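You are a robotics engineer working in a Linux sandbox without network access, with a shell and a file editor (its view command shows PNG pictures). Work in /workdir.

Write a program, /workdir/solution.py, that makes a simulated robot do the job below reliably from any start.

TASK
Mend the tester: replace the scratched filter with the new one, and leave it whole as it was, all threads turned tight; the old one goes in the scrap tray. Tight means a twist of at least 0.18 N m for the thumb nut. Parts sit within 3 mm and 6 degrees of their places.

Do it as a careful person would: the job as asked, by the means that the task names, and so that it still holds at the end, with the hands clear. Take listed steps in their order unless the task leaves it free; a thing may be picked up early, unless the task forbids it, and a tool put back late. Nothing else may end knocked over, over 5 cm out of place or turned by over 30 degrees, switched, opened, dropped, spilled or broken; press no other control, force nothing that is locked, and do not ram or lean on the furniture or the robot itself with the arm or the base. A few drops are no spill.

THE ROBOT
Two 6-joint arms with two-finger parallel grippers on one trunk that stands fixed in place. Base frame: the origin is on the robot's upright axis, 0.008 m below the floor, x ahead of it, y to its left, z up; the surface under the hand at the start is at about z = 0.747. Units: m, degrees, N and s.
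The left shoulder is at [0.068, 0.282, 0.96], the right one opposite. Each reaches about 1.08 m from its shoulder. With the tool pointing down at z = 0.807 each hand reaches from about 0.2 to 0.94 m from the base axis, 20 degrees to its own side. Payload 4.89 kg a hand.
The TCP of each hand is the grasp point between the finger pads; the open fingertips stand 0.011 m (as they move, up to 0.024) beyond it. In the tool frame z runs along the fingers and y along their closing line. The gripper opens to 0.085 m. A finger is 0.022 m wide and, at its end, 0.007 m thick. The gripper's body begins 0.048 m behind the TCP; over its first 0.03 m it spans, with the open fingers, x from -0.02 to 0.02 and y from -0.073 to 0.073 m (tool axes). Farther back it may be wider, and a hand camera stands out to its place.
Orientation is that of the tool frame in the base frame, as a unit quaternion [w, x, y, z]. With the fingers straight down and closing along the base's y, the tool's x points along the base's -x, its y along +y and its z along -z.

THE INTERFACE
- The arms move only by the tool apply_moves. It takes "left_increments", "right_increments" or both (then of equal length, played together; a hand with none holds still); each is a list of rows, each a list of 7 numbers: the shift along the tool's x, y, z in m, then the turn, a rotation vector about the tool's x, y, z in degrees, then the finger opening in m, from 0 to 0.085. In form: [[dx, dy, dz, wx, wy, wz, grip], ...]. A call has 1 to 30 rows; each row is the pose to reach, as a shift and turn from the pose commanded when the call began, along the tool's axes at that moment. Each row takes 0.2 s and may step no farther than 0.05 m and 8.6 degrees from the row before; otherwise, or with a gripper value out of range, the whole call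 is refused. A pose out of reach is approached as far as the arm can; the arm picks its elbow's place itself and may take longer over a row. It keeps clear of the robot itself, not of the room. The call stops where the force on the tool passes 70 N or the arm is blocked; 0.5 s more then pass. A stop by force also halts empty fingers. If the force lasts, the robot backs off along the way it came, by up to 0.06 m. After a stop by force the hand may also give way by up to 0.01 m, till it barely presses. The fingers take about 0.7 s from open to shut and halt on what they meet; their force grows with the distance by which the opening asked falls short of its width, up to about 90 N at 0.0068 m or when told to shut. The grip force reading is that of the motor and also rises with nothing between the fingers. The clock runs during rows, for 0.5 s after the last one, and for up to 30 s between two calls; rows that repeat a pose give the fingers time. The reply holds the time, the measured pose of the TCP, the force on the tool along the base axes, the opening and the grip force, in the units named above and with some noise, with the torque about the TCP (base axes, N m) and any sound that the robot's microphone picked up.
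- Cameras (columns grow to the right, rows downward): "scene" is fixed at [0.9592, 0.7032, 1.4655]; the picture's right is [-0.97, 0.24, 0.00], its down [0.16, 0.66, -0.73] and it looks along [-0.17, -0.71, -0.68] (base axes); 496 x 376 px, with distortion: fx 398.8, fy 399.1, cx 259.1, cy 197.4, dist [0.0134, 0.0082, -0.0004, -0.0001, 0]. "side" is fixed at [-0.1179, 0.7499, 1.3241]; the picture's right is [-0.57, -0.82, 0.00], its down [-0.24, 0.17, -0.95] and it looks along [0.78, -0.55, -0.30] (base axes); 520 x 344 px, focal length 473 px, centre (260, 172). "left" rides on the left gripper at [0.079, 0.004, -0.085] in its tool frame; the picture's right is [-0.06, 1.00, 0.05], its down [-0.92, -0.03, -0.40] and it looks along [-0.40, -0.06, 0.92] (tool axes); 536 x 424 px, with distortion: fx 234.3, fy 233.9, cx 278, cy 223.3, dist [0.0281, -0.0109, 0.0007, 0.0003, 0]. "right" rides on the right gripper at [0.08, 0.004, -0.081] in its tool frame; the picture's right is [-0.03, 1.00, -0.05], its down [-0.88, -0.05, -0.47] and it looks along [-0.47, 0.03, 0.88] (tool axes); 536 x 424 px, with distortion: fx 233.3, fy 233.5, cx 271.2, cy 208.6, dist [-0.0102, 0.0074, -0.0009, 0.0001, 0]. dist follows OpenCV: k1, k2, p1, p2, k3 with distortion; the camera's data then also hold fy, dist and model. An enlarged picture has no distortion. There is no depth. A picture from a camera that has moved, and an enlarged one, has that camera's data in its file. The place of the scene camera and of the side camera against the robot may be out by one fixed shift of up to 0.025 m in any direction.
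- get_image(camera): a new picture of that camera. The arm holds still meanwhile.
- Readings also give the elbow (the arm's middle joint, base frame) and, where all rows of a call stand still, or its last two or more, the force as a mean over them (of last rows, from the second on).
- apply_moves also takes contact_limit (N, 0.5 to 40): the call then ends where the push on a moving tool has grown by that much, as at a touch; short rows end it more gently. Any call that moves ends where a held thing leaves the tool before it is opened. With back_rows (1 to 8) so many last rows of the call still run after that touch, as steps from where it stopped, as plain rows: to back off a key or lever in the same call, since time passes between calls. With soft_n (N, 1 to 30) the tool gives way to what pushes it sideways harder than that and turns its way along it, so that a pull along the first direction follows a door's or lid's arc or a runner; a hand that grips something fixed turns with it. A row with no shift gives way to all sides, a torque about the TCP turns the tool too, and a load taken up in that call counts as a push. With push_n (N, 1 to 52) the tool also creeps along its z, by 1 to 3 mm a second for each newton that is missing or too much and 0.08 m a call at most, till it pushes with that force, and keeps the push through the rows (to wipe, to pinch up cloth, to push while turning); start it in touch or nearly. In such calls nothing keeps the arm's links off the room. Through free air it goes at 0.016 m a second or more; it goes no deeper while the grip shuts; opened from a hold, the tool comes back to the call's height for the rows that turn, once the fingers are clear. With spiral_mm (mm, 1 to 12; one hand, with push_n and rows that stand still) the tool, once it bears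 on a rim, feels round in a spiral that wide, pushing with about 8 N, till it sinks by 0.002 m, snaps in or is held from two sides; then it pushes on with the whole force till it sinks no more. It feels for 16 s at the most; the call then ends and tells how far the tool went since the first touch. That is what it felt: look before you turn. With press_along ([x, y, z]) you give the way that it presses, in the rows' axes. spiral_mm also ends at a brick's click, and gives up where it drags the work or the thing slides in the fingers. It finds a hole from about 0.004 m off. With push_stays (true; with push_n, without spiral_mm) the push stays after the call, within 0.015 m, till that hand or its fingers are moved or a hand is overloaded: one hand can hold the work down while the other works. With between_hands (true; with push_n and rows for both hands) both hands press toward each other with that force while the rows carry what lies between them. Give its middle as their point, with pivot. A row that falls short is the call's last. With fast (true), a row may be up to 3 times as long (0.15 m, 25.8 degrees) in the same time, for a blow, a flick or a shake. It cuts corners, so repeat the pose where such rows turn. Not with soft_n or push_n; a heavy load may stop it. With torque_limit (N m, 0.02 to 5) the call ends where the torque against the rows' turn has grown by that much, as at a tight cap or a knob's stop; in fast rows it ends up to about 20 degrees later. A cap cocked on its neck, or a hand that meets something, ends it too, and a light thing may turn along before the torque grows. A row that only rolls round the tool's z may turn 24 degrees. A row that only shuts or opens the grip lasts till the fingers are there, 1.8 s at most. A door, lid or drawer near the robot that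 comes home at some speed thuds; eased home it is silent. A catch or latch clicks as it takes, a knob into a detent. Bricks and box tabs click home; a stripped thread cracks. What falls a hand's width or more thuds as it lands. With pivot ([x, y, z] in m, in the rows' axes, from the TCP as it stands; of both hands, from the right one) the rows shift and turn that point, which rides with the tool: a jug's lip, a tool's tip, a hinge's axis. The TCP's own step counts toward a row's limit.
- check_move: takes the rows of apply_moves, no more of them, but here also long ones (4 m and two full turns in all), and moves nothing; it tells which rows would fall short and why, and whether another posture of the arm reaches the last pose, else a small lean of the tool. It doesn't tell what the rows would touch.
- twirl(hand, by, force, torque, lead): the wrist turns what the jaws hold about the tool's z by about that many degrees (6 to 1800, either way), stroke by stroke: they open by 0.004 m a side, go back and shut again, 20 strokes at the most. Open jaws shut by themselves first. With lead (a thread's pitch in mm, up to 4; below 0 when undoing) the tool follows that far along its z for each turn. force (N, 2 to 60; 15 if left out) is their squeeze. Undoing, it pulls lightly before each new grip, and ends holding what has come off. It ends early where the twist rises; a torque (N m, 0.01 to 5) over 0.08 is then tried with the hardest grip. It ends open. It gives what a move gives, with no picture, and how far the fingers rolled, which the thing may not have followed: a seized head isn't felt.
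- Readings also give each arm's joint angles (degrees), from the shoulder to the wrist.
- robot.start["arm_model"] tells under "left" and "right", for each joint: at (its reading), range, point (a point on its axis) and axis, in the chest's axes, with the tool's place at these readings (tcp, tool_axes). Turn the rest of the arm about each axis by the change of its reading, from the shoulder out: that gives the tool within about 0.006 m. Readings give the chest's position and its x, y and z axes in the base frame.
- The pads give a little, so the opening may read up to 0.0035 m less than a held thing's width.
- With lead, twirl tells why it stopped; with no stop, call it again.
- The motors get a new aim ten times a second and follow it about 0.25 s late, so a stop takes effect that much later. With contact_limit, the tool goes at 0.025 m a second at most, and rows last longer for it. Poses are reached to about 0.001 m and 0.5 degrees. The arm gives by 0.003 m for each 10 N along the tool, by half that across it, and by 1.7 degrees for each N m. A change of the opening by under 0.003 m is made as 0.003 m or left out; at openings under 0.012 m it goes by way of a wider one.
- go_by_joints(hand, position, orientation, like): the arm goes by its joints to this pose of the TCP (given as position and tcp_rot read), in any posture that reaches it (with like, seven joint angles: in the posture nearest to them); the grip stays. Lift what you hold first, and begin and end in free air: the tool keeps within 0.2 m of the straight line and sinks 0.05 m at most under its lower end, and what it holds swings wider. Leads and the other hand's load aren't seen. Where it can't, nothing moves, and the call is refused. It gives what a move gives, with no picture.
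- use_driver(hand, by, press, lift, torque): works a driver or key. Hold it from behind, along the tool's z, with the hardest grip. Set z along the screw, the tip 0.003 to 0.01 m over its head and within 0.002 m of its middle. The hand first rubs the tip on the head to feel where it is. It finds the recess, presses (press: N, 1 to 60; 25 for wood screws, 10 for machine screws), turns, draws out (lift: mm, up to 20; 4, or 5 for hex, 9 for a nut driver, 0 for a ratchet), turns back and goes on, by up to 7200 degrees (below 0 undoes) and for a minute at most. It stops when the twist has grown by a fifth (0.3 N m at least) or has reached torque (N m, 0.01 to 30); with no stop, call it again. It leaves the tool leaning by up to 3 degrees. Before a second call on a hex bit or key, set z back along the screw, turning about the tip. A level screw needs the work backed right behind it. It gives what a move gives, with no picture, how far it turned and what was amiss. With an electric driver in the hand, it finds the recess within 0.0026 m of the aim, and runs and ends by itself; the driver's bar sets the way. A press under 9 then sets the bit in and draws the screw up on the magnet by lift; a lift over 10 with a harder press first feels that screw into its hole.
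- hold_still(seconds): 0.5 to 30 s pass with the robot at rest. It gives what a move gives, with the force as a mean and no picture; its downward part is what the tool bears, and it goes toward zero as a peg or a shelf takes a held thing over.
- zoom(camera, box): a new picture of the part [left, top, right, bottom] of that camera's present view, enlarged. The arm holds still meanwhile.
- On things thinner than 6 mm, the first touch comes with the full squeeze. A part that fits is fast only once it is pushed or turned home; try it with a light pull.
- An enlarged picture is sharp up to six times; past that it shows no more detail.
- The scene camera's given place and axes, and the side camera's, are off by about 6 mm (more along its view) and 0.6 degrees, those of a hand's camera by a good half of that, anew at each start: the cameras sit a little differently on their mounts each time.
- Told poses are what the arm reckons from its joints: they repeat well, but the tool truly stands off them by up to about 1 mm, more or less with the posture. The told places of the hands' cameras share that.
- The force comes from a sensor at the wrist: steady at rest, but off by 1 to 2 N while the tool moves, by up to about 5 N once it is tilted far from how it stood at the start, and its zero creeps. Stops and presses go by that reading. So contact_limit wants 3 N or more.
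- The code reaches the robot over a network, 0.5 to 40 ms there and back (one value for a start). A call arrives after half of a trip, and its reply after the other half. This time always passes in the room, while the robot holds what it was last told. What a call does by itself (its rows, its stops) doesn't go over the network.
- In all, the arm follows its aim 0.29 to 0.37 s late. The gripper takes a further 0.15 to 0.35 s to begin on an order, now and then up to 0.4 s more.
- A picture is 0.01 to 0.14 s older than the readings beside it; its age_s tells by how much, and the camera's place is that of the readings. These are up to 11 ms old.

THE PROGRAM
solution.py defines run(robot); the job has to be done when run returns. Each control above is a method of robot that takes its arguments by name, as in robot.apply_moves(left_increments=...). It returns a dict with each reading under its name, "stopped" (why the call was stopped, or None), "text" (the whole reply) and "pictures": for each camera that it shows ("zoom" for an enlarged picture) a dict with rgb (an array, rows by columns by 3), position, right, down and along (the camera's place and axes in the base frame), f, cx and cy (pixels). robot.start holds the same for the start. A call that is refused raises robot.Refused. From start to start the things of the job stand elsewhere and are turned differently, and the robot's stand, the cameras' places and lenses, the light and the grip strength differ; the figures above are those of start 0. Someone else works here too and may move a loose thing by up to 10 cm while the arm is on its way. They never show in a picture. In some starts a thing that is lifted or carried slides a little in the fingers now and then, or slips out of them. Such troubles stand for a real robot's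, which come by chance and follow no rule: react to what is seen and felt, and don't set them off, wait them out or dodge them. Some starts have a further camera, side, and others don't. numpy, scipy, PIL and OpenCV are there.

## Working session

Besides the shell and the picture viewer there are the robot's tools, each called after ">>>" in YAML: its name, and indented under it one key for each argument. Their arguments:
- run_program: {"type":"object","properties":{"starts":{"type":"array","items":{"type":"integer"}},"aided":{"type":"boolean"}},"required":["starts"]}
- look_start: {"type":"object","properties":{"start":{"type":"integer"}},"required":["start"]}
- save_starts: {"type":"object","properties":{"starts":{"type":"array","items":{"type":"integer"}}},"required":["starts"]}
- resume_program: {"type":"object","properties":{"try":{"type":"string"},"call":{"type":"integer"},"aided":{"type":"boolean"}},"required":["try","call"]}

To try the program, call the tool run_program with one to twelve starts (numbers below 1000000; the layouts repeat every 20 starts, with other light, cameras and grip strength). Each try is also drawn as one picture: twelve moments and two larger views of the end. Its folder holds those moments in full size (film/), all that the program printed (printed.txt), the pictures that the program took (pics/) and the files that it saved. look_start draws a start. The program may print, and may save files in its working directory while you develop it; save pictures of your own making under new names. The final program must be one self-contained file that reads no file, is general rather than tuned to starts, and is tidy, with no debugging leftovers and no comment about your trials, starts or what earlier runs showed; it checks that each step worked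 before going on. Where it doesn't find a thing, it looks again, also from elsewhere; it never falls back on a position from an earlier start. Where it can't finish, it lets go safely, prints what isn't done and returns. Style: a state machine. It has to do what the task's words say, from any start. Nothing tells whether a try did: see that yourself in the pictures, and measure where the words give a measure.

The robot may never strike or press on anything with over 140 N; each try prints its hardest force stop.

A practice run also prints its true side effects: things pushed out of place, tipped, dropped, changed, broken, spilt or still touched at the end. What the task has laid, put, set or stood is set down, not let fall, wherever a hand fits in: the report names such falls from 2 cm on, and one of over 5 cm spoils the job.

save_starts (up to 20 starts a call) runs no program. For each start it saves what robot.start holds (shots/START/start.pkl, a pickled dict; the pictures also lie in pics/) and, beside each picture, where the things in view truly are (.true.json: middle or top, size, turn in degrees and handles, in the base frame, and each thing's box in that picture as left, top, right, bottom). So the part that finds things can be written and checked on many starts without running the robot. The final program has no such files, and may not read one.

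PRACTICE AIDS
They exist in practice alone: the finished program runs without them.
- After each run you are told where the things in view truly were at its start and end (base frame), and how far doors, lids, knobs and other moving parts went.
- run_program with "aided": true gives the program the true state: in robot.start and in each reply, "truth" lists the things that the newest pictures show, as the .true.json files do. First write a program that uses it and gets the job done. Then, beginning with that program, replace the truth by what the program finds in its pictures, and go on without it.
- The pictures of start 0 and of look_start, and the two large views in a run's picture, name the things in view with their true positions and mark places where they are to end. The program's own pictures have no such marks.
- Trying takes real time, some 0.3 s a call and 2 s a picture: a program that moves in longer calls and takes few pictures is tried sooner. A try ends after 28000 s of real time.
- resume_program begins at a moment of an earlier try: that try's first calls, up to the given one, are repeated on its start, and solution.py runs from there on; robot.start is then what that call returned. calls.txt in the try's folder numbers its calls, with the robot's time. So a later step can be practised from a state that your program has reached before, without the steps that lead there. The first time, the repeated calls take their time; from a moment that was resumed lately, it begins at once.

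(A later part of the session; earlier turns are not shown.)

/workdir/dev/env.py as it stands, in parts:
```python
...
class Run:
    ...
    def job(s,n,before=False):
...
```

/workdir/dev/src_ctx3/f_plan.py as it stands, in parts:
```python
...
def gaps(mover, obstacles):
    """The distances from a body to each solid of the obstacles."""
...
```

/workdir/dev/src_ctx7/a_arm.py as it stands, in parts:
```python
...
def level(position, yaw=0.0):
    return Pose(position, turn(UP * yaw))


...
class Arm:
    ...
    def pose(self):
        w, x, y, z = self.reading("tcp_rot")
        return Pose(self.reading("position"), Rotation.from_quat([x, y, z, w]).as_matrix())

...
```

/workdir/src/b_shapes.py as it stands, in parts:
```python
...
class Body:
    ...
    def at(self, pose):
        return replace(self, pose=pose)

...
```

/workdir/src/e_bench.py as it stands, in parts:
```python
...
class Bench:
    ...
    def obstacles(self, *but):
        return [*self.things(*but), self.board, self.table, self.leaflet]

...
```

```bash
cd /workdir && cat src/b_shapes.py
```

```text
# ---------------------------------------------------------------- shapes

@dataclass
class Solid:
    """An upright box (half sizes a, b) or, without b, a cylinder of radius a; in mm."""
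    paint: str
    z0: float
    z1: float
    a: float
    b: float = None
    x: float = 0.0
    y: float = 0.0
    chamfer: float = 0.0

    def outline(self, spacing, fewest=28):
        """Points round the footprint and their outward normals."""
        if self.b is None:
            angles = np.linspace(0, 2 * np.pi, max(fewest, int(9 * self.a / spacing)), endpoint=False)
            normals = np.c_[np.cos(angles), np.sin(angles)]
            return normals * self.a + [self.x, self.y], normals
        points, normals = [], []
        for normal, length in (((1, 0), self.b), ((-1, 0), self.b), ((0, 1), self.a), ((0, -1), self.a)):
            count = max(2, int(2 * length / spacing))
            along = (2 * np.arange(count) + 1) / count - 1
            points.append((normal + np.outer(along, normal[::-1])) * [self.a, self.b])
            normals.append(np.tile(normal, (count, 1)))
        return np.vstack(points) + [self.x, self.y], np.vstack(normals).astype(float)

    @cached_property
    def hull(self):
        """Points all over the outside, to measure clearances with."""
        ring, _ = self.outline(max(9.0, self.a / 10) if self.b else 18.0, 16)
        if self.b:
            ring = np.vstack([ring, [(self.x + i * self.a, self.y + k * self.b) for i in (-1, 1) for k in (-1, 1)]])
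        return np.vstack([lifted(ring, z) for z in np.linspace(self.z0, self.z1, 2 + int((self.z1 - self.z0) / 20))])

    @cached_property
    def cores(self):
        """Plain solids that block the sight as this one does."""
        cut = self.chamfer
        return [replace(self, z0=self.z0 + cut, z1=self.z1 - cut), replace(self, a=self.a - 1.6 * cut)] if cut else [self]

    def beside(self, points):
        """Signed distance from the footprint."""
        x, y = points[..., 0] - self.x, points[..., 1] - self.y
        if self.b is None:
            return np.hypot(x, y) - self.a
        return corner_distance(np.abs(x) - self.a, np.abs(y) - self.b)

    def distance(self, points):
        return corner_distance(self.beside(points), np.maximum(self.z0 - points[..., 2], points[..., 2] - self.z1))

    def crossing(self, eye, rays, skin):
        """Where the rays enter and leave the solid, as shares of their length."""
        enter, leave = np.zeros(len(rays)), np.ones(len(rays))
        slabs = [(2, self.z0, self.z1)]
        if self.b is None:
            offset = eye[:2] - [self.x, self.y]
            square = np.maximum((rays[:, :2] ** 2).sum(1), 1e-9)
            middle = -(rays[:, :2] @ offset) / square
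            half = np.sqrt(np.maximum(middle ** 2 - (offset @ offset - (self.a - skin) ** 2) / square, 0))
            enter, leave = np.maximum(enter, middle - half), np.minimum(leave, middle + half)
        else:
            slabs += [(0, self.x - self.a, self.x + self.a), (1, self.y - self.b, self.y + self.b)]
        for axis, low, high in slabs:
            along = np.where(np.abs(rays[:, axis]) < 1e-9, 1e-9, rays[:, axis])
            one, two = (low + skin - eye[axis]) / along, (high - skin - eye[axis]) / along
            enter, leave = np.maximum(enter, np.minimum(one, two)), np.minimum(leave, np.maximum(one, two))
        return enter, leave


def corner_distance(one, two):
    return np.hypot(np.maximum(one, 0), np.maximum(two, 0)) + np.minimum(np.maximum(one, two), 0)


def lifted(points, z):
    return np.c_[points, np.full(len(points), float(z))]


class Shape:
    """Solids less holes, with points along its edges and on its faces."""

    def __init__(self, solids, holes=(), spacing=2.0, rough=0.15, growth=0.0):
        self.solids, self.holes = list(solids), list(holes)
        self.spacing, self.rough = spacing, rough     # between its edge points; by which its true edges may be off
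        self.growth = growth                          # by what share its size may differ, unless it is of the kit
        self.round = all(solid.b is None for solid in self.solids)
        self.height = max(solid.z1 for solid in self.solids)
        self.reversible = all(solid.z0 + solid.z1 == self.height for solid in self.solids)
        self.slop = (2.5 if self.round else 5) * MM                 # how coarsely it may be looked for,
        self.yaws = [0] if self.round else np.arange(-90, 90, 5)    # and in which turns

    def distance(self, points):
        return np.min([solid.distance(points) for solid in self.solids], axis=0)

    def contains(self, points):
        inside = self.distance(points) < 0
        for hole in self.holes:
            inside &= hole.distance(points) > 0
        return inside

    @cached_property
    def rims(self):
        """The level edges: points, tangents, and the way from each to the foot of its wall."""
        points, tangents, walls = [], [], []
        for solid in self.solids + self.holes:
            outline, normals = solid.outline(self.spacing)
            for z, inward in ((solid.z0, UP), (solid.z1, -UP)):
                ring, out = lifted(outline, z), lifted(normals, 0)
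                filled = sum(self.contains(ring + 0.2 * (i * out + k * UP)).astype(int) for i in (-1, 1) for k in (-1, 1))
                edge = filled % 2 == 1
                points.append(ring[edge] + inward * solid.chamfer)
                tangents.append(np.cross(UP, out)[edge])
                walls.append(np.tile(UP * (solid.z0 - z), (edge.sum(), 1)))
        return np.vstack(points), np.vstack(tangents), np.vstack(walls)

    def edges(self, eye):
        """Points and tangents: the rims, the upright edges, and the cylinders' outlines as the eye sees them."""
        rims, tangents, _ = self.rims
        points = [rims]
        for solid in self.solids:
            offset = eye[:2] - [solid.x, solid.y]
            if solid.b is not None:
                feet = [(i * solid.a, k * solid.b) for i in (-1, 1) for k in (-1, 1)]
            elif norm(offset) > 1.5 * solid.a:
                spread = np.degrees(np.arccos(solid.a / norm(offset)))
                feet = [heading(bearing(offset) + side * spread)[:2] * solid.a for side in (-1, 1)]
            else:
                continue
            heights = np.arange(solid.z0 + 1.5, solid.z1 - 1.4, self.spacing)
            points += [np.outer(heights, UP) + [solid.x + x, solid.y + y, 0] for x, y in feet]
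        points = np.vstack(points)
        return points, np.vstack([tangents, np.tile(UP, (len(points) - len(rims), 1))])

    @cached_property
    def faces(self):
        """Points on the faces, away from their edges, and the paint of each."""
        points, paints = [], []
        for solid in self.solids:
            outline, _ = solid.outline(3 * self.spacing, 4)
            middle = np.array([solid.x, solid.y])
            rings = [lifted(middle + (outline - middle) * share, z) for share in (0.3, 0.6, 0.9) for z in (solid.z0, solid.z1)]
            rings += [lifted(outline, z) for z in np.arange(solid.z0 + 3, solid.z1 - 2, 10)]
            found = np.vstack(rings)
            for hole in self.holes:
                found = found[(hole.beside(found) > 1.0) | (found[:, 2] < hole.z0) | (found[:, 2] > hole.z1)]
            points.append(found)
            paints += [solid.paint] * len(found)
        return np.vstack(points), np.array(paints)

    @cached_property
    def hull(self):
        return np.vstack([solid.hull for solid in self.solids])

    def hides(self, eye, points, skin):
        rays = points - eye
        hidden = np.zeros(len(points), bool)
        for core in (core for solid in self.solids for core in solid.cores):
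            enter, leave = core.crossing(eye, rays, skin)
            hit = leave > enter
            for hole in self.holes if hit.any() else ():
                hit &= np.maximum(*(hole.distance(eye + rays * t[:, None]) for t in (enter, leave))) > max(skin, 0)
            hidden |= hit
        return hidden


@dataclass(eq=False)
class Body:
    """A thing in the room: a shape, placed and scaled."""
    name: str
    shape: Shape
    pose: Pose
    scale: float = 1.0
    skin: float = 0.12     # how deep, in mm, a ray may graze it and still pass

    @property
    def mm(self):
        return self.scale * MM

    @property
    def middle(self):
        return self.place(UP * self.shape.height / 2)

    @property
    def hull(self):
        return self.place(self.shape.hull)

    @property
    def top(self):
        return self.hull[:, 2].max()

    @property
    def bottom(self):
        return self.hull[:, 2].min()

    def place(self, points):
        return self.pose(np.asarray(points, float) * self.mm)

    def local(self, points):
        return (points - self.pose.p) @ self.pose.R / self.mm

    def distance(self, points):
        return self.shape.distance(self.local(points)) * self.mm

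    def at(self, pose):
        return replace(self, pose=pose)

    def turned(self, R):
        """Turned about its middle."""
        return self.at(Pose(self.middle + R @ (self.pose.p - self.middle), R @ self.pose.R))

    def resting(self, spot, yaw=0.0, tilt=0.0):
        """Tipped over by so many degrees, with its middle above a spot on the ground."""
        body = self.at(level(spot)).turned(turn(UP * yaw) @ turn([0, tilt, 0]))
        return body.at(body.pose.raised(spot[2] - body.bottom))

    def offset(self, other):
        """How far it is shifted, and how far turned, against the other."""
        return norm(self.middle - other.middle), norm(turn_vector(self.pose.R.T @ other.pose.R))

    def reversed(self):
        return self.turned(turn(self.pose.R[:, 1] * 180))

    def twins(self):
        """The poses that cannot be told from its own, leaving out those that stand it on its head."""
        ends = [self, self.reversed()] if self.shape.reversible and self.pose.tilt > 60 else [self]
        return [end.pose @ level((0, 0, 0), yaw) for end in ends for yaw in (range(0, 360, 15) if self.shape.round else (0,))]

    def plain_pose(self):
        """Of the poses that look alike, the upright one with its y axis level; a tilt too small to measure is dropped."""
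        body = self.reversed() if self.shape.reversible and self.pose.tilt > 90 else self
        axis, tilt = body.pose.R[:, 2], body.pose.tilt
        if abs(wrap(tilt, 90)) < (3.5 if self.shape.round else 1.0):
            tilt -= wrap(tilt, 90)
        R = turn(UP * bearing(axis)) @ turn([0, tilt, 0])
        return body.turned(R @ body.pose.R.T if self.shape.round else turn(swing(axis, R[:, 2]))).pose


def gaps(mover, obstacles):
    """The distances from a body to each solid of the obstacles."""
    hull, found = mover.hull, []
    for obstacle in obstacles:
        points = obstacle.local(hull)
        for solid in obstacle.shape.solids:
            gap = solid.distance(points).min() * obstacle.mm
            if gap < 0.03 and solid.a < 100:
                gap = min(gap, mover.distance(obstacle.place(solid.hull)).min())
            found.append(gap)
    return np.array(found)


# The kit's proportions, in mm for studs 120 mm apart; its true size is measured at each start.
STUD, STUD_TOP, EYEPIECE_RIM = 60.0, 128.0, 22.7
BLOCK_TOP, POCKET_FLOOR, STAGE_SEAT, TUBE_SEAT, BRIDGE_SEAT, NUT_SEAT = 36.0, 32.3, 44.6, 52.7, 108.0, 116.0
BOARD_THICKNESS, RAIL_HEIGHT, TRAY_FLOOR = 11.0, 10.0, 4.0
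MAT_LENGTH, MAT_WIDTH, RAILS = 356.5, 126.5, (-187.0, -277.0)


def at_studs(solid):
    return [replace(solid, x=x) for x in (-STUD, STUD)]


BASE = Shape([Solid("white", 0, BLOCK_TOP, 80, 45), *at_studs(Solid("metal", BLOCK_TOP, STAGE_SEAT, 9)),
              *at_studs(Solid("metal", STAGE_SEAT, STUD_TOP, 4, chamfer=1))],
             [Solid("", POCKET_FLOOR, BLOCK_TOP, 26.5)], spacing=2.5)
NEW_FILTER, OLD_FILTER = (Shape([Solid("black", 0, 12, 26, chamfer=1), Solid(glass, 4, 8, 20.9)],
                                [Solid("", 8.1, 12, 21.1), Solid("", 0, 3.9, 21.1)]) for glass in ("black", "brass"))
STAGE = Shape([Solid("blue", 0, 8, 75, 28)], [Solid("", 0, 8, 21.2), *at_studs(Solid("", 0, 8, 5))], spacing=2.5)
TUBE = Shape([Solid("metal", 0, 55, 9)], [Solid("", 0, 55, 5)], spacing=1.5)
BRIDGE = Shape([Solid("black", 0, 8, 75, 28), Solid("metal", 8, 20, 25)],
               [Solid("", 0, 20, 20.4), *at_studs(Solid("", 0, 8, 5))], spacing=2.5)
NUT = Shape([Solid("brass", 4.8, 15, 13.5), Solid("brass", 0, 4.8, 8)], [Solid("", 0, 15, 4.2)], spacing=1.5)
TRAY = Shape([Solid("red", 0, TRAY_FLOOR, 47.5, 47.5),
              *(Solid("red", TRAY_FLOOR, 21, 1.5, 47.5, x=side) for side in (-46, 46)),
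              *(Solid("red", TRAY_FLOOR, 21, 44.5, 1.5, y=side) for side in (-46, 46))], spacing=4.0, rough=1.3, growth=0.03)
MAT = Shape([Solid("green", -BOARD_THICKNESS, 0, MAT_LENGTH, MAT_WIDTH)], spacing=8.0, rough=1.0)
BOARD = Shape([*MAT.solids,
               *(Solid("white", 0, RAIL_HEIGHT, 5, 95, x=x, y=-4) for x in RAILS),
               *(Solid("white", 0, 15, 3.7, x=x, y=-81) for x in (-40, 40))], spacing=8.0, rough=1.0)
TABLE = Shape([Solid("", -30, -BOARD_THICKNESS, 900, 900)])
LEAFLET = Shape([Solid("", 0, 320, MAT_LENGTH, 20, y=20)])

# The turns and tilts at which a fallen part can come to rest; a nut can also lean on its collar and its rim.
TOPPLED = {NUT: [(0, 180), *product(range(0, 360, 20), (41, 90))], BRIDGE: [(0, 180)],
           **{shape: [(yaw, 90) for yaw in range(0, 180, 10)] for shape in (TUBE, OLD_FILTER, NEW_FILTER)}}


@lru_cache(maxsize=None)
def hand_shape(opening, camera=True):
    """The gripper with its camera and wrist in the tool's frame, for an opening in mm."""
    tip, half = fingertip(opening * MM) / MM, opening / 2

    def pair(z0, z1, a, inner, outer):
        return [Solid("", z0, z1, a, (outer - inner) / 2, y=side * (outer + inner) / 2) for side in (-1, 1)]

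    return Shape([*pair(tip - 38, tip, 11, half, half + 7.5),
                  *pair(tip - 38, tip - 5, 8, half + 7.5, half + 15),
                  *pair(tip - 60, tip - 36, 19.5, half - 6, half + 32),
                  Solid("", -95, -58, 19.5, max(63.0, half + 31)),
                  *pair(-58, tip - 60, 19.5, max(half - 22, 4), max(56.0, half + 32)),
                  Solid("", -290, -86, 42),
                  Solid("", -165, -100, 14, 24, x=-52),
                  *[Solid("", -130, -86, 34, 24, x=74), Solid("", -290, -100, 52)] * camera])
```

```bash
cd /workdir && cat src/c_vision.py
```

```text
# ---------------------------------------------------------------- seeing

def ramp(values, low, high):
    return np.clip((values - low) / (high - low), 0, 1)


class View:
    """A picture without distortion, its camera, its edges and its paints."""

    BINS = 12

    def __init__(self, picture, mount=None, near=()):
        self.picture = picture
        self.near = list(near)     # the hand, where it was for this picture
        self.told = Pose(picture["position"], Rotation.from_matrix(
            np.column_stack([picture[axis] for axis in ("right", "down", "along")])).as_matrix())
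        self.camera = self.told @ (mount or Pose())
        self.f = float(picture["f"])
        self.centre = np.array([picture["cx"], picture["cy"]]) - 0.5
        rgb = np.ascontiguousarray(picture["rgb"]).astype(np.float32)
        if "dist" in picture:
            ideal = np.array([[self.f, 0, self.centre[0]], [0, self.f, self.centre[1]], [0, 0, 1]])
            real = ideal.copy()
            real[1, 1] = picture["fy"]
            maps = cv2.initUndistortRectifyMap(real, np.array(picture["dist"], float), None, ideal,
                                               rgb.shape[1::-1], cv2.CV_32FC1)
            rgb = cv2.remap(rgb, *maps, cv2.INTER_LINEAR, borderMode=cv2.BORDER_REPLICATE)
        self.rgb = rgb
        self.size = np.array(rgb.shape[1::-1])
        smooth = cv2.GaussianBlur(np.log(rgb + 25), (0, 0), 0.9)
        self.slopes = [cv2.Sobel(smooth, cv2.CV_32F, *order, scale=1 / 8) for order in ((1, 0), (0, 1))]
        self.widened = {}
        self.faint = max(2.6 * float(np.median(np.linalg.norm(self.slopes[0], axis=2))), 0.012)

    def project(self, points, camera=None):
        camera = camera or self.camera
        seen = (points - camera.p) @ camera.R
        return self.f * seen[..., :2] / np.maximum(seen[..., 2:], 0.01) + self.centre

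    def frames(self, pixels, margin=3):
        return np.all((pixels > margin) & (pixels < self.size - 1 - margin), axis=-1)

    def pixels_per_metre(self, point):
        return self.f / max((point - self.camera.p) @ self.camera.R[:, 2], 0.03)

    def shows(self, points, body, others):
        """Which points of the body are in the picture and not hidden."""
        shown = self.frames(self.project(points))
        for other, skin in [(body, 0.12), *((other, other.skin) for other in others)]:
            if other is not None and shown.any():
                shown[shown] = ~other.shape.hides(other.local(self.camera.p), other.local(points[shown]), skin)
        return shown

    def edges_of(self, body, others):
        """The body's edges that this view can show: points and tangents in the body's frame."""
        rims, _, walls = body.shape.rims
        points, tangents = body.shape.edges(body.local(self.camera.p))
        shown = self.shows(body.place(points), body, others)
        feet = body.place(rims + walls)
        wall = np.linalg.norm(self.project(feet) - self.project(body.place(rims)), axis=1)
        shown[:len(rims)] &= ~((wall > 0.01) & (wall < 4) & self.shows(feet, body, []))
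        return points[shown], tangents[shown]

    def without(self, bodies):
        """This view, less the edges that the bodies account for."""
        rest = View(self.picture, self.told.inverse() @ self.camera, self.near)
        kept = np.ones(self.rgb.shape[:2], np.uint8)
        for body in bodies:
            points, tangents = self.edges_of(body, [other for other in bodies if other is not body])
            ends = [self.project(body.place(points + side * body.shape.spacing * tangents)) for side in (-0.5, 0.5)]
            thickness = 2 + (1 + body.shape.rough) * MM * self.pixels_per_metre(body.middle)
            cv2.polylines(kept, list(np.rint(np.stack(ends, 1)).astype(np.int32)), False, 0, int(round(thickness)))
        rest.slopes = [slope * kept[..., None] for slope in rest.slopes]
        return rest

    def normals(self, points, tangents):
        along = unit(self.project(points + tangents * 0.1 * MM) - self.project(points))
        return along[..., ::-1] * [-1, 1]

    def crossings(self, pixels, normals, reach):
        """Edges met along each normal: their offsets, and their weights (zero where there is none)."""
        steps = np.arange(-reach - 1, reach + 2)
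        at = (pixels[:, None] + normals[:, None] * steps[:, None]).astype(np.float32)
        du, dv = (cv2.remap(slope, at[..., 0], at[..., 1], cv2.INTER_LINEAR) for slope in self.slopes)
        nu, nv = normals[:, 0, None, None], normals[:, 1, None, None]
        across, along = np.linalg.norm(du * nu + dv * nv, axis=2), np.linalg.norm(du * nv - dv * nu, axis=2)
        before, here, after = across[:, :-2], across[:, 1:-1], across[:, 2:]
        peak = (here > before) & (here >= after) & (here > self.faint) & (here > 1.7 * along[:, 1:-1])
        offsets = steps[1:-1] + np.clip(0.5 * (before - after) / np.minimum(before - 2 * here + after, -1e-9), -0.5, 0.5)
        return offsets, peak * here / (here + 3 * self.faint)

    @cached_property
    def edge_maps(self):
        """Edge strength from 0 to 1, for each direction of the normal."""
        du, dv = self.slopes
        uu, uv, vv = (du * du).sum(2), (du * dv).sum(2), (dv * dv).sum(2)
        strength = np.maximum(np.sqrt(np.hypot(uu - vv, 2 * uv)) - self.faint, 0)
        strength *= (strength / np.maximum(cv2.dilate(strength, np.ones((3, 3))), 1e-6)) ** 6
        angle = 0.5 * np.arctan2(2 * uv, uu - vv)
        return [(strength / (strength + 2 * self.faint) * np.cos(angle - np.pi * k / self.BINS) ** 16).astype(np.float32)
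                for k in range(self.BINS)]

    def near_edges(self, slop):
        """The edge maps, widened so that they forgive a miss of so many pixels."""
        slop = int(np.clip(round(slop), 1, 20))
        if slop not in self.widened:
            brush = cv2.getStructuringElement(cv2.MORPH_ELLIPSE, (2 * slop + 1,) * 2)
            self.widened[slop] = np.array([cv2.GaussianBlur(cv2.dilate(edges, brush), (0, 0), slop / 2)
                                           for edges in self.edge_maps], np.float16)
        return self.widened[slop]

    @cached_property
    def paints(self):
        """For each paint, how much each pixel looks like it, from 0 to 1."""
        red, green, blue = np.moveaxis(np.log(cv2.GaussianBlur(self.rgb, (0, 0), 1.2) + 8), 2, 0)
        warm, cool = red - green, blue - green
        light = (red + green + blue) / 3
        light = light - np.percentile(light, 75)
        grey = ramp(np.abs(warm), 0.32, 0.2) * ramp(np.abs(cool + 0.05), 0.5, 0.3)
        glint = 0.8 * ramp(np.exp(np.minimum(red, green)), 230, 250)
        return {"green": ramp(warm, 0.02, -0.12) * ramp(cool, -0.02, -0.12),
                "blue": ramp(blue - red, 0.2, 0.4) * ramp(cool, 0.0, 0.12),
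                "red": ramp(warm, 0.42, 0.65),
                "brass": np.maximum(ramp(cool, -0.2, -0.5) * ramp(warm, -0.2, -0.05) * ramp(warm, 0.75, 0.55), glint),
                "black": ramp(light, -0.1, -0.6) * ramp(np.abs(warm), 0.5, 0.3),
                "white": grey * ramp(light, -0.8, -0.2),
                "metal": 0.6 + 0.4 * grey}

    def lookup(self, image, pixels, *layer):
        u, v = np.moveaxis(np.clip(np.rint(pixels), 0, self.size - 1).astype(int), -1, 0)
        return image[(*layer, v, u)] * self.frames(pixels, 0)


@dataclass
class Match:
    """How well a body fits the pictures."""
    body: Body
    edges: float = 0.0     # share of its visible edges that the pictures show
    paint: float = 0.0     # share of its visible faces that have the right colour
    seen: float = 0.0      # share of its edges that nothing else hides

    @property
    def score(self):
        return self.edges * (0.5 + 0.5 * self.paint) * min(1.0, 0.4 + self.seen)

    @property
    def good(self):
        return self.edges > 0.42 and self.paint > max(0.3, 1 - self.edges) and self.seen > 0.2


def judge(body, views, others):
    hits, colours, free = [], [], 0
    for view in views:
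        blocking = others + view.near
        points, tangents = view.edges_of(body, blocking)
        rims = body.shape.rims[0]
        free = max(free, len(points) / max((~body.shape.hides(body.local(view.camera.p), rims, 0.12)).sum(), 1))
        if len(points):
            world = body.place(points)
            offsets, weights = view.crossings(view.project(world), view.normals(world, tangents @ body.pose.R.T), 3)
            within = 0.8 + body.shape.rough * MM * view.pixels_per_metre(body.middle)
            hits.append(((weights > 0) & (np.abs(offsets) < within)).any(1))
        faces, paints = body.shape.faces
        shown = view.shows(body.place(faces), body, blocking)
        colours += [view.lookup(view.paints[paint], view.project(body.place(faces[shown & (paints == paint)])))
                    for paint in set(paints[shown])]
    if not hits or not colours:
        return Match(body)
    return Match(body, float(np.concatenate(hits).mean()), float(np.concatenate(colours).mean()), min(float(free), 1.0))


def fit(build, spread, views, others, capture=1.5 * MM):
    """Fit a model to the edges in the pictures.

    build(x) gives the bodies and a correction of the cameras for the parameters x, which are
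    expected within spread of zero. Returns the best x.
    """
    axes = np.diag(spread)[np.flatnonzero(spread)]
    x = np.zeros(len(axes))
    for width in (capture, capture / 2, capture / 4, 0.0, 0.0):
        bodies, mount = build(x @ axes)
        nudged = [build(x @ axes + 1e-3 * axis) for axis in axes]
        rows = []
        for view in views:
            for i, body in enumerate(bodies):
                points, tangents = view.edges_of(body, bodies[:i] + bodies[i + 1:] + others + view.near)
                if not len(points):
                    continue
                pixels = view.project(body.place(points), view.camera @ mount)
                normals = view.normals(body.place(points), tangents @ body.pose.R.T)
                sigma = max(max(width, body.shape.rough * MM) * view.pixels_per_metre(body.middle), 0.9)
                slope = [((view.project(b[i].place(points), view.camera @ m) - pixels) * normals).sum(1) for b, m in nudged]
                rows.append((np.array(slope).T * 1e3, *view.crossings(pixels, normals, int(3 * sigma) + 2), sigma))
        step = np.zeros(len(x))
        for _ in range(6):
            normal, pull = np.eye(len(x)), -x
            for slope, offsets, weights, sigma in rows:
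                odds = weights * np.exp(-0.5 * ((offsets - (slope @ step)[:, None]) / sigma) ** 2)
                total = odds.sum(1)
                aim = (odds * offsets).sum(1) / np.maximum(total, 1e-12)
                weight = total / (total + 0.3) / (2 * sigma) ** 2
                normal = normal + slope.T @ (slope * weight[:, None])
                pull = pull + slope.T @ (aim * weight)
            step = np.linalg.solve(normal, pull)
        x = x + step
    return x @ axes


def nudge(body, x):
    """The body shifted by x[:3] and turned about its middle by x[3:6]."""
    return body.at(body.pose.moved(x[:3])).turned(turn(x[3:6]))


def refine(body, views, others, spread, capture=1.5 * MM):
    def changed(x):
        return replace(nudge(body, x), scale=body.scale + x[6])

    best = fit(lambda x: ([changed(x)], Pose()), [*spread, body.shape.growth], views, others, capture)
    return judge(changed(best), views, others)


def samples(bodies, eye, count):
    """Some of what the eye sees of the bodies: points on edges, their tangents, points on faces, their paints."""
    def seen(points):
        return ~np.any([body.shape.hides(body.local(eye), body.local(points), body.skin) for body in bodies], axis=0)

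    def thinned(most, points, values):
        points, values = np.concatenate(points), np.concatenate(values)
        picks = np.flatnonzero(seen(points))
        picks = picks[np.linspace(0, len(picks) - 1, min(most, len(picks))).astype(int)]
        return points[picks], values[picks]

    edges, faces = [], []
    for body in bodies:
        points, tangents = body.shape.edges(body.local(eye))
        edges.append((body.place(points), tangents @ body.pose.R.T))
        faces.append((body.place(body.shape.faces[0]), body.shape.faces[1]))
    return *thinned(count, *zip(*edges)), *thinned(count // 4, *zip(*faces))


def rate(bodies, views, shifts, yaws, slop, keep=4, count=100):
    """The likeliest placements of the bodies, shifted and turned as one: their scores and motions.

    Turned bodies are judged by what is seen of them from straight above.
    """
    origin = bodies[0].pose.p
    turns = np.array([turn(UP * yaw) for yaw in yaws])
    shift_of, turn_of = (grid.ravel() for grid in np.meshgrid(np.arange(len(shifts)), np.arange(len(yaws))))

    def placed(points, chosen):
        return ((points - origin) @ turns.transpose(0, 2, 1))[turn_of[chosen]] + (origin + shifts[shift_of[chosen]])[:, None]

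    sampled = [(view, *samples(bodies, view.camera.p if len(yaws) == 1 else origin + 5 * UP, count)) for view in views]
    colour = np.zeros(len(shift_of))
    for chunk in np.array_split(np.arange(len(colour)), 1 + len(colour) // 20000):
        for view, _, _, faces, paints in sampled:
            for paint in set(paints):
                pixels = view.project(placed(faces[paints == paint], chunk))
                colour[chunk] += view.lookup(view.paints[paint], pixels).sum(1) / len(paints)
    chosen = np.argsort(-colour)[:30000]
    score = 0.5 * colour[chosen]
    for view, edges, tangents, _, _ in sampled:
        maps = view.near_edges(slop * view.pixels_per_metre(origin + shifts.mean(0)))
        for chunk in np.array_split(np.arange(len(chosen)), 1 + len(chosen) // 4000):
            pixels = view.project(placed(edges, chosen[chunk]))
            along = view.project(placed(edges + tangents * MM, chosen[chunk])) - pixels
            layer = np.rint(np.arctan2(along[..., 0], -along[..., 1]) / np.pi * View.BINS).astype(int) % View.BINS
            score[chunk] += view.lookup(maps, pixels, layer).mean(1)
    found = []
    while len(found) < keep and score.max() > 0:
        best = chosen[np.argmax(score)]
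        R = turns[turn_of[best]]
        found.append((score.max(), Pose(origin + shifts[shift_of[best]] - R @ origin, R)))
        close = np.linalg.norm(shifts[shift_of[chosen]] - shifts[shift_of[best]], axis=1) < 5 * slop
        score[close & (np.abs(wrap(np.array(yaws)[turn_of[chosen]] - yaws[turn_of[best]])) < 15)] = 0
    return found


def disc(radius, step):
    """A grid of level shifts within a radius."""
    ticks = np.arange(-int(radius / step), int(radius / step) + 1) * step
    return np.array([(x, y, 0) for x in ticks for y in ticks if np.hypot(x, y) <= radius])
```

```bash
cd /workdir && cat dev/env.py dev/ed.py dev/build.py dev/exp9.py dev/sum.sh; grep -n "guess\|seat\|STATE\|TROUBLE" runs/030_start175/log.txt | cut -c1-250 | head -40; grep -n "guess\|seat\|STATE\|TROUBLE" runs/030_start162/log.txt | cut -c1-250 | head -40
```

```text
import glob,pickle,sys,json,time,os
exec(compile(''.join(open(f).read() for f in sorted(glob.glob('/workdir/src/[a-z]_*.py'))),'ALL','exec'))
open('/workdir/ALL','w').write(''.join(open(f).read() for f in sorted(glob.glob('/workdir/src/[a-z]_*.py'))))
np.set_printoptions(suppress=True,linewidth=200,precision=4)
def note(*a): print(*a)
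def load(run):
    out=[]
    with open(f'/workdir/runs/{run}/rec.pkl','rb') as f:
        while True:
            try: n,kw,o=pickle.load(f)
            except Exception: break
            out.append((n,kw,o))
    return out
def pic(o,c=None):
    p=dict(o['pictures'][c] if c else list(o['pictures'].values())[0])
    if p['rgb'].ndim<3: p['rgb']=cv2.imdecode(p['rgb'],1)
    return p
def toolpose(o,h):
    w,x,y,z=o[h+'_tcp_rot']; return Pose(o[h+'_position'],Rotation.from_quat([x,y,z,w]).as_matrix())
def draw(view,bodies,others=(),k=2,gamma=0.7,cols=[(255,0,255),(0,255,255),(255,255,0),(255,80,0)]):
    im=cv2.resize((255*(view.rgb/255)**gamma).astype(np.uint8),None,fx=k,fy=k,interpolation=cv2.INTER_CUBIC)
    for i,b in enumerate(bodies):
        P,_=view.edges_of(b,[x for x in list(bodies)+list(others)+view.near if x is not b])
        for u,v in (view.project(b.place(P))+0.5)*k-0.5: cv2.circle(im,(int(round(u*16)),int(round(v*16))),10 if k>1 else 1,cols[i%len(cols)],-1,cv2.LINE_AA if k>1 else 8,4)
    return im
def mont(ims,nc,name='/workdir/dev/a.png'):
    H=max(i.shape[0] for i in ims);W=max(i.shape[1] for i in ims)
    M=np.zeros((H*((len(ims)+nc-1)//nc),W*nc,3),np.uint8)
    for i,im in enumerate(ims): M[i//nc*H:i//nc*H+im.shape[0],i%nc*W:i%nc*W+im.shape[1]]=im
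    cv2.imwrite(name,M[...,::-1])
def layout(n):
    T={}
    for f in glob.glob(f'/workdir/shots/{n%20}/pics/*.true.json')+glob.glob(f'/workdir/shots/{n%20+20}/pics/*.true.json'):
        for t in json.load(open(f))['things']: T.setdefault(t['name'],t)
    return T
def startviews(n):
    s=pickle.load(open(f'/workdir/shots/{n}/start.pkl','rb'))
    return [View(s['pictures'][h],None,[Body('hand',Shape(hand_shape(85).solids[:-1]),toolpose(s,h),skin=-2)]) for h in('left','right')]
import io
class Run:
    def __init__(s,name):
        s.name=name; s.L=load(name); s.calls={}; R={}
        first=sorted(glob.glob('/workdir/runs/*_'+name.split('_')[1]+'/rec.pkl'))
        s.start=[o for o in (pickle.load(open(f,'rb'))[2] for f in first) if 'arm_model' in o and o['clock']==0][-1]; R=dict(s.start)
        for n,kw,o in s.L:
            R={**R,**o}; s.calls[o['n']]=(n,kw,R)
        s.S=[]
        with open(f'/workdir/runs/{name}/snap.pkl','rb') as f:
            while True:
                try: s.S.append(pickle.load(f))
                except Exception: break
    def job(s,n,before=False):
        e=([x for x in s.S if x[0]<n][-1:] if before else [x for x in s.S if x[0]>=n][:1]) or s.S[-1:]
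        class R: start=s.calls[n][2]
        link=Link(R)
        class U(pickle.Unpickler):
            def persistent_load(_,p): return link if p[0]=='link' else None if p[0]=='view' else globals()[p[1]]
        j=U(io.BytesIO(e[0][2])).load()
        for h in j.hands:
            h.first_view=View(pic(s.start,h.side))
            if h.load: h.load.pose=h.pose@h.hold
        return j
    def view(s,n,job=None):
        _,kw,o=s.calls[n]; j=job or s.job(n)
        return [h for h in j.hands if h.side==kw['camera']][0].view(pic(o))
    def pics(s): return [n for n,c in s.calls.items() if c[0] in('zoom','get_image')]
    def show(s,n,k=1,over=True,before=False):
        j=s.job(n,before); v=s.view(n,j); im=draw(v,j.bench.things()+[j.bench.board] if over and j.bench else [],k=k)
        cv2.putText(im,f'{s.name} #{n}',(4,14),0,0.45,(255,255,0)); return im
def edit(p,*pairs):
    p='/workdir/'+p; s=open(p).read()
    for a,b in pairs:
        if isinstance(a,tuple):
            i=s.index(a[0]); k=s.index(a[1],i+1) if a[1] else len(s); s=s[:i]+b+s[k:]
        else:
            assert a in s,(p,a); s=s.replace(a,b)
    open(p,'w').write(s)
"""build.py [final] | [exp=FILE] [resume=RUN:CALL[:STATE]]"""
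import sys,glob,re,pickle,base64,zlib
src=''.join(open(f).read() for f in sorted(glob.glob('/workdir/src/[a-z]_*.py')))
A=dict(a.split('=') if '=' in a else (a,1) for a in sys.argv[1:])
if 'final' in A: src=re.sub(r'(?m)^ *note\(.*\n','',src)
else:
    if 'exp' in A: src+='\n'+open(A['exp']).read()
    if 'resume' in A:
        run,n,*st=A['resume'].split(':'); S=[]
        with open(f'/workdir/runs/{run}/snap.pkl','rb') as f:
            while True:
                try: S.append(pickle.load(f))
                except EOFError: break
        s=[s for s in S if s[0]==int(n)][0]
        first=sorted(glob.glob('/workdir/runs/*_'+run.split('_')[1]+'/rec.pkl'))
        start=[o for o in (pickle.load(open(f,'rb'))[2] for f in first) if 'arm_model' in o and o['clock']==0][-1]
        start['pictures']={k:v for k,v in start['pictures'].items() if k in('left','right')}
        src+='\nRESUME=%r\n'%base64.b64encode(zlib.compress(pickle.dumps((s[0],st[0] if st else s[1],s[2],start)))); print('resume',s[:2])
    src+=open('/workdir/dev/hook.py').read()
open('/workdir/solution.py','w').write(src); compile(src,'solution.py','exec'); print(len(src.splitlines()),'lines')
# the survey sees neither tray nor new filter: the search has to find them; ends there
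Bench.seek=lambda *a: None
def _approach(self):
    for t in (self.bench.tray,self.bench.new): print(t.name,t.middle.round(3),round(t.pose.tilt,1),REC.n)
    return State.END
Job.approach=_approach
#!/bin/bash
# summary of a run: troubles, searches, twists, pecks
for d in /workdir/runs/$1_start*; do
 echo "== $(basename $d) $(tail -1 $d/log.txt) twist $(grep '^twist' $d/log.txt | awk '{printf "%s ",$2}')"
 awk '/^STATE/{ if(st=="INSERT" && n>1) print "  pecks",n,cur; st=$2; cur=$0; n=0 } /^down/{n++} /^TROUBLE/{print "  ",substr(cur,7,45),"->",$0} /^STATE (SEARCH|GIVE_UP)/{print "  ",$0} /Traceback/{print}' $d/log.txt
done
1:STATE SURVEY None @0
24:STATE CHOOSE thumb nut @17 err [-0.1  0.2 -0.9] tilt 0
25:STATE SEARCH thumb nut @17
43:guess [0.796 0.027 0.746] 0.81 [0.796 0.027 0.746] 0 0.84 1.0 1.0 [([0.796, 0.027, 0.747], 54.0, 0)]
44:STATE CHOOSE thumb nut @34 err [-0.1  0.2 -0.9] tilt 0
45:STATE SEARCH thumb nut @34
70:guess [ 0.797 -0.216  0.753] 0.35 [ 0.798 -0.217  0.751] 1 0.0 0.9 1.0 [([0.798, -0.217, 0.752], -100.0, 0)]
88:guess [ 0.794 -0.224  0.755] 0.45 [ 0.798 -0.217  0.752] 0 0.0 0.9 1.0 [([0.798, -0.217, 0.752], -100.0, 0)]
115:TROUBLE the scrap tray was not found
116:STATE RECOVER thumb nut @101 err [-0.1  0.2 -0.9] tilt 0
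119:STATE CHOOSE thumb nut @103 err [-0.1  0.2 -0.9] tilt 0
120:STATE SEARCH thumb nut @103
145:guess [ 0.778 -0.21   0.754] 0.33 [ 0.798 -0.217  0.751] 1 0.0 0.88 1.0 [([0.798, -0.217, 0.752], -100.0, 0)]
163:guess [ 0.797 -0.218  0.753] 0.29 [ 0.797 -0.217  0.752] 0 0.06 0.91 1.0 [([0.798, -0.217, 0.752], -100.0, 0)]
190:TROUBLE the scrap tray was not found
191:STATE RECOVER thumb nut @170 err [-0.1  0.2 -0.9] tilt 0
194:STATE CHOOSE thumb nut @172 err [-0.1  0.2 -0.9] tilt 0
195:STATE SEARCH thumb nut @172
220:guess [ 0.778 -0.211  0.753] 0.36 [ 0.798 -0.217  0.751] 1 0.0 0.89 1.0 [([0.798, -0.217, 0.752], -100.0, 0)]
238:guess [ 0.797 -0.218  0.753] 0.26 [ 0.797 -0.217  0.752] 1 0.02 0.9 1.0 [([0.798, -0.217, 0.752], -100.0, 0)]
265:TROUBLE the scrap tray was not found
266:STATE GIVE_UP thumb nut @239
269:STATE WITHDRAW thumb nut @241
1:STATE SURVEY None @0
25:STATE CHOOSE thumb nut @18 err [-0.2  0.2 -2.4] tilt 0
26:STATE SEARCH thumb nut @18
43:guess [ 0.697 -0.236  0.784] 0.28 [ 0.697 -0.235  0.785] 82 0.33 0.68 1.0 [([0.818, -0.251, 0.758], 127.0, 0)]
61:guess [ 0.819 -0.251  0.756] 0.28 [ 0.819 -0.251  0.757] 0 0.45 0.99 1.0 [([0.818, -0.251, 0.758], 127.0, 0)]
79:guess [ 0.693 -0.229  0.762] 0.31 [ 0.694 -0.247  0.785] 84 0.33 0.75 1.0 [([0.818, -0.251, 0.758], 127.0, 0)]
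106:TROUBLE the new filter was not found
107:STATE RECOVER thumb nut @94 err [-0.2  0.2 -2.4] tilt 0
110:STATE CHOOSE thumb nut @96 err [-0.2  0.2 -2.4] tilt 0
111:STATE SEARCH thumb nut @96
136:guess [ 0.819 -0.251  0.756] 0.28 [ 0.818 -0.251  0.757] 0 0.47 0.99 1.0 [([0.818, -0.251, 0.758], 127.0, 0)]
171:TROUBLE the new filter was not found
172:STATE RECOVER thumb nut @154 err [-0.2  0.2 -2.4] tilt 0
175:STATE CHOOSE thumb nut @156 err [-0.2  0.2 -2.4] tilt 0
176:STATE SEARCH thumb nut @156
193:guess [ 0.694 -0.247  0.787] 0.26 [ 0.694 -0.254  0.794] 84 0.27 0.66 1.0 [([0.818, -0.251, 0.758], 127.0, 0)]
211:guess [ 0.801 -0.24   0.778] 0.3 [ 0.819 -0.251  0.757] 0 0.43 0.99 1.0 [([0.818, -0.251, 0.758], 127.0, 0)]
220:guess [ 0.819 -0.251  0.756] 0.27 [ 0.819 -0.251  0.757] 0 0.44 0.99 1.0 [([0.818, -0.251, 0.758], 127.0, 0)]
238:guess [ 0.819 -0.251  0.753] 0.26 [ 0.819 -0.251  0.757] 0 0.44 0.99 1.0 [([0.818, -0.251, 0.758], 127.0, 0)]
265:TROUBLE the new filter was not found
266:STATE GIVE_UP thumb nut @240
269:STATE WITHDRAW thumb nut @242
```

```bash
cd /workdir && cat > dev/t_leaf.py <<'EOF'
exec(open('/workdir/dev/env.py').read())
for name,which,mid,yaw in (('030_start175','tray',[0.798,-0.217,0.752],-100),('030_start162','new',[0.818,-0.251,0.758],0)):
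    r=Run(name); j=r.job(40); b=j.bench
    t=getattr(b,which); t=t.at(level([mid[0],mid[1],b.floor],yaw))
    for o in b.obstacles(): print(name,o.name,round(gaps(t,[o]).min()*1e3,1))
    print('across',(t.pose.p-b.board.pose.p)@b.away, b.board.scale)
EOF
python dev/t_leaf.py; cat src/f_plan.py
```

```text
030_start175 tester base 125.3
030_start175 thumb nut 268.8
030_start175 thumb nut 168.0
030_start175 eyepiece bridge 155.5
030_start175 spacer tube 257.3
030_start175 spacer tube 145.6
030_start175 stage plate 133.1
030_start175 scratched filter 182.5
030_start175 new filter 167.3
030_start175 work board 0.0
030_start175 table 10.6
030_start175 leaflet -12.4
across 0.09335730191227792 0.9661618549808644
030_start162 tester base 102.8
030_start162 thumb nut 171.2
030_start162 thumb nut 194.0
030_start162 eyepiece bridge 152.0
030_start162 spacer tube 144.0
030_start162 spacer tube 171.3
030_start162 stage plate 123.7
030_start162 scratched filter 128.4
030_start162 work board 0.0
030_start162 table 10.8
030_start162 leaflet -5.0
across 0.11846786524237551 0.9795920784557726


# ---------------------------------------------------------------- planning

class Goal(Enum):
    BENCH = "taken off and set aside"
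    TRAY = "put in the scrap tray"
    SEAT = "fitted"
    STAND = "brought back, with the whole tester, to where it stood"


@dataclass
class Plan:
    """One transfer: the hand, its hold on the part, its poses to pick it up and to let it go, and where the part goes."""
    hand: Hand
    hold: Pose
    pick: Pose
    place: Pose
    goal: Goal
    target: Pose


class Planner:
    """Finds hand poses, parking places and paths that keep clear of things."""

    def __init__(self, bench):
        self.bench = bench
        self.failed = []     # hand poses that did not work, and that others are preferred to

    def headroom(self, pose, on_tester):
        """How far a part has to rise from this pose to be free."""
        return self.bench.stud_top + 6 * MM - pose.p[2] if on_tester else 0.03

    def failures(self, tool):
        return sum(norm(tool.p - bad.p) < 0.01 and norm(turn_vector(tool.R.T @ bad.R)) < 25 for bad in self.failed)

    def stance(self, hand, part, pose, hold, on_tester):
        """The roomiest hand pose that holds the part at this pose, or None."""
        obstacles, options = self.bench.obstacles(part), []
        for twin in part.at(pose).twins():
            tool = twin @ hold.inverse()
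            if self.failures(tool) < 2 and hand.reaches(tool) and hand.reaches(tool.raised(self.headroom(pose, on_tester)), 0.0):
                options.append((0.15 * (hand.posture(tool)[0] / 180) ** 2 + 0.5 * self.failures(tool), tool))
        best, least = None, np.inf
        for cost, tool in options:
            room = gaps(Body("hand", hand_shape(round((part.width + 2 * GAP) / MM)), tool), obstacles)
            cost += (ramp(room, 0.02, 0.0) ** 2).sum()
            if cost < least and room.min() > 0:
                best, least = tool, cost
        return best

    def rail_places(self):
        board = self.bench.board
        return [board.pose @ level(np.array([np.mean(RAILS) - out, side - 4, RAIL_HEIGHT]) * board.mm, flip)
                for out in (0, 18) for side in (-50, 50) for flip in (0, 180)]

    def is_free(self, part, pose):
        return (gaps(part.at(pose), self.bench.things(part)).min() > 0.012
                and all(norm((pose.p - bad.p)[:2]) > 0.03 for bad in self.failed))

    def parking(self, part):
        """Places for a part, the best first: on the mat, else before the board."""
        bench, board = self.bench, self.bench.board
        others = [*bench.things(part), bench.fittings, *(bench.stage.at(pose) for pose in self.rail_places()[::2])]
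        half = np.abs(part.shape.hull[:, :2]).max(0) + 8
        rows = [(y, 0.0) for y in np.linspace(-1, 1, 15) * (MAT_WIDTH - half[1])]
        rows += [(-bench.away @ board.pose.R[:, 1] * (MAT_WIDTH + half[1] + out), -BOARD_THICKNESS) for out in (25, 60, 95)]
        spots = board.place([(x, y, z) for x in np.linspace(-1, 1, 45) * (MAT_LENGTH - half[0] - 40) for y, z in rows])
        outline = lifted(part.shape.solids[0].outline(20.0)[0], 6) * part.mm @ board.pose.R.T
        room = np.min([other.distance(spots[:, None] + outline).min(1) for other in others], axis=0)
        cost = (np.linalg.norm(spots - bench.base.pose.p, axis=1) + 0.5 * spots[:, 0] + 5 * np.maximum(0.05 - room, 0)
                + 0.2 * (spots[:, 2] < board.pose.p[2] - 5 * MM) + np.where(room > 0.02, 0, np.inf))
        while cost.min() < np.inf:
            spot = spots[np.argmin(cost)]
            cost[np.linalg.norm(spots - spot, axis=1) < 0.03] = np.inf
            yield from (level(spot, board.pose.yaw + flip) for flip in ((0,) if part.shape.round else (0, 180)))

    def targets(self, part, goal, tilt):
        tray = self.bench.tray
        if goal in (Goal.SEAT, Goal.STAND):
            return [self.bench.seat(part)]
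        if goal is Goal.TRAY:
            return [level(tray.place(UP * TRAY_FLOOR), tray.pose.yaw)]
        places = self.parking(part)
        if tilt:
            places = (part.resting(pose.p, yaw, tilt).pose for pose in places for yaw in (0, 60, -60, 180)[:1 + tilt % 180])
        elif not part.shape.round:
            places = chain(self.rail_places(), places)
        return (pose for pose in places if self.is_free(part, pose))

    def transfers(self, hands, part, start, mounted, goal, tilt):
        """The ways to take the part from a pose to the goal in one go, leaving it at this tilt; the best first."""
        middle = round(start.tilt + tilt) / 2
        pitches = dict.fromkeys(sense * (middle + more) for more in (0, 9, -9, 18, -18, 27, -27) for sense in (1, -1))
        if (mounted and part.shape in (NUT, OLD_FILTER)) or (goal is Goal.SEAT and part.shape is NUT):
            pitches = [0]
        for aside, pitch, hand in product(part.asides, pitches, hands):
            for hold in part.holds(pitch, aside):
                pick = self.stance(hand, part, start, hold, mounted)
                for target in self.targets(part, goal, tilt) if pick else ():
                    place = self.stance(hand, part, target, hold, goal is Goal.SEAT)
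                    if place:
                        yield Plan(hand, hold, pick, place, goal, target)

    def first_of(self, hands, part, start, mounted, legs):
        """The first of the transfers that make these legs, each a goal and a tilt; or None."""
        for plan in islice(self.transfers(hands, part, start, mounted, *legs[0]), 40):
            if len(legs) == 1 or self.first_of(hands, part, plan.target, False, legs[1:]):
                return plan
        return None

    def plan(self, hands, part, goal):
        """The next transfer, or None. A toppled part is righted by quarter turns; a hemmed-in one first goes into the open."""
        tilt = 90 * round(part.pose.tilt / 90)
        legs = [(Goal.BENCH, less) for less in range(tilt - 90, -1, -90)] or [(goal, 0)]
        return (self.first_of(hands, part, part.pose, part.mounted, legs)
                or self.first_of(hands, part, part.pose, part.mounted, [(Goal.BENCH, tilt), *legs]))

    def strokes(self, hand, part):
        """Pairs of poses between which the shut fingers push a part toward the open, the best first."""
        bench, hull = self.bench, part.hull
        obstacles, walls = bench.obstacles(part), [*bench.things(part), bench.fittings, bench.leaflet]
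        leans = [(0, 0, 0), *(lean * heading(way) for lean in (20, 40) for way in range(0, 360, 45))]

        def room(ahead):
            found = [gaps(part.at(part.pose.moved(ahead * far)), walls).min() for far in (0.01, 0.025, 0.05)]
            return min(found) + found[-1]

        for ahead in sorted(map(heading, bearing(part.pose.R[:, 1]) + np.arange(0, 360, 22.5)), key=room)[:5:-1]:
            rear = hull[hull @ ahead < (hull @ ahead).min() + 4 * MM].mean(0)
            levels = (max(rear[2] - 5 * MM, part.bottom + 2 * MM), rear[2] + 4 * MM)
            for z, aside, lean, roll in product(levels, (0, 20, -20), leans, (90, -90, 0, 180)):
                R = hand_axes(bearing(ahead) + roll, lean)
                start = hand.above(Pose(rear - 0.017 * heading(bearing(ahead) + aside) - R[:, 2] * fingertip(0.0), R), z)
                before, at, past = sweep = [hand.bodies(start.moved(ahead * far))[0] for far in (0.0, 0.025, 0.06)]
                if (not self.failures(start) and gaps(before, [part]).min() > 0 and gaps(at, [part]).min() < -1.5 * MM
                        and all(hand.reaches(body.pose) and gaps(body, obstacles).min() > 1 * MM for body in sweep)):
                    yield start, past.pose

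    def onward(self, plan):
        """The rest of the transfer, for the hold and the bench as they are now.

        At worst the part is set aside, if need be with the fingertips meeting the ground just before it does.
        """
        hand, part = plan.hand, plan.hand.load
        for goal, short in ((plan.goal, 0.0), (Goal.BENCH, 0.0), (Goal.BENCH, 7 * MM)):
            kept = [plan.target] if goal is Goal.BENCH and self.is_free(part, plan.target) else []
            for target in chain(kept, self.targets(part, goal, round(plan.target.tilt))):
                place = self.stance(hand, part, target.raised(short), hand.hold, goal is Goal.SEAT)
                if place:
                    return replace(plan, place=place.raised(-short), goal=goal, target=target)
        raise Trouble(f"there is no place for the {part.name}")

    def route(self, hand, goal):
        """The corners of the lowest clear way to the goal: up, across and down."""
        obstacles, start = self.bench.obstacles(hand.load), hand.pose

        def room(pose):
            return np.min([gaps(body, obstacles) for body in hand.bodies(pose)], axis=0)

        wanted = np.clip(np.minimum(room(start), room(goal)) - 1 * MM, 8 * MM, 18 * MM)
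        top = self.bench.floor + 0.3
        for z in [*np.arange(min(start.p[2], goal.p[2]), top, 0.02), top]:
            one, two = (pose if pose.p[2] >= z else hand.within_reach(pose.at_height(z)) for pose in (start, goal))
            if all((room(pose) > wanted).all() for pose in hand.line(one, two, 0.02, 12.0)):
                break
        return [pose for pose in (one, two) if pose is not start and pose is not goal] + [goal]

    def vantages(self, hand, point):
        """Hand poses from which the camera sees a point from all round, none of them near the wall."""
        bench = self.bench
        above = Pose(point, FINGERS_DOWN).at_height(bench.stud_top)
        for roll, shift in ((100, (0.01, 0, 0.06)), (0, (-0.08, 0.11, 0.1)), (0, (-0.08, -0.11, 0.1)), (-100, (0.01, 0, 0.06))):
            direction = hand.arm_bearing(above)[0] + roll
            spot = level(above.p, direction)(shift)
            spot -= bench.away * max((spot - bench.board.pose.p) @ bench.away - 0.07, 0.0)
            yield hand.within_reach(Pose(spot, hand_axes(direction)), 8 * MM)
```

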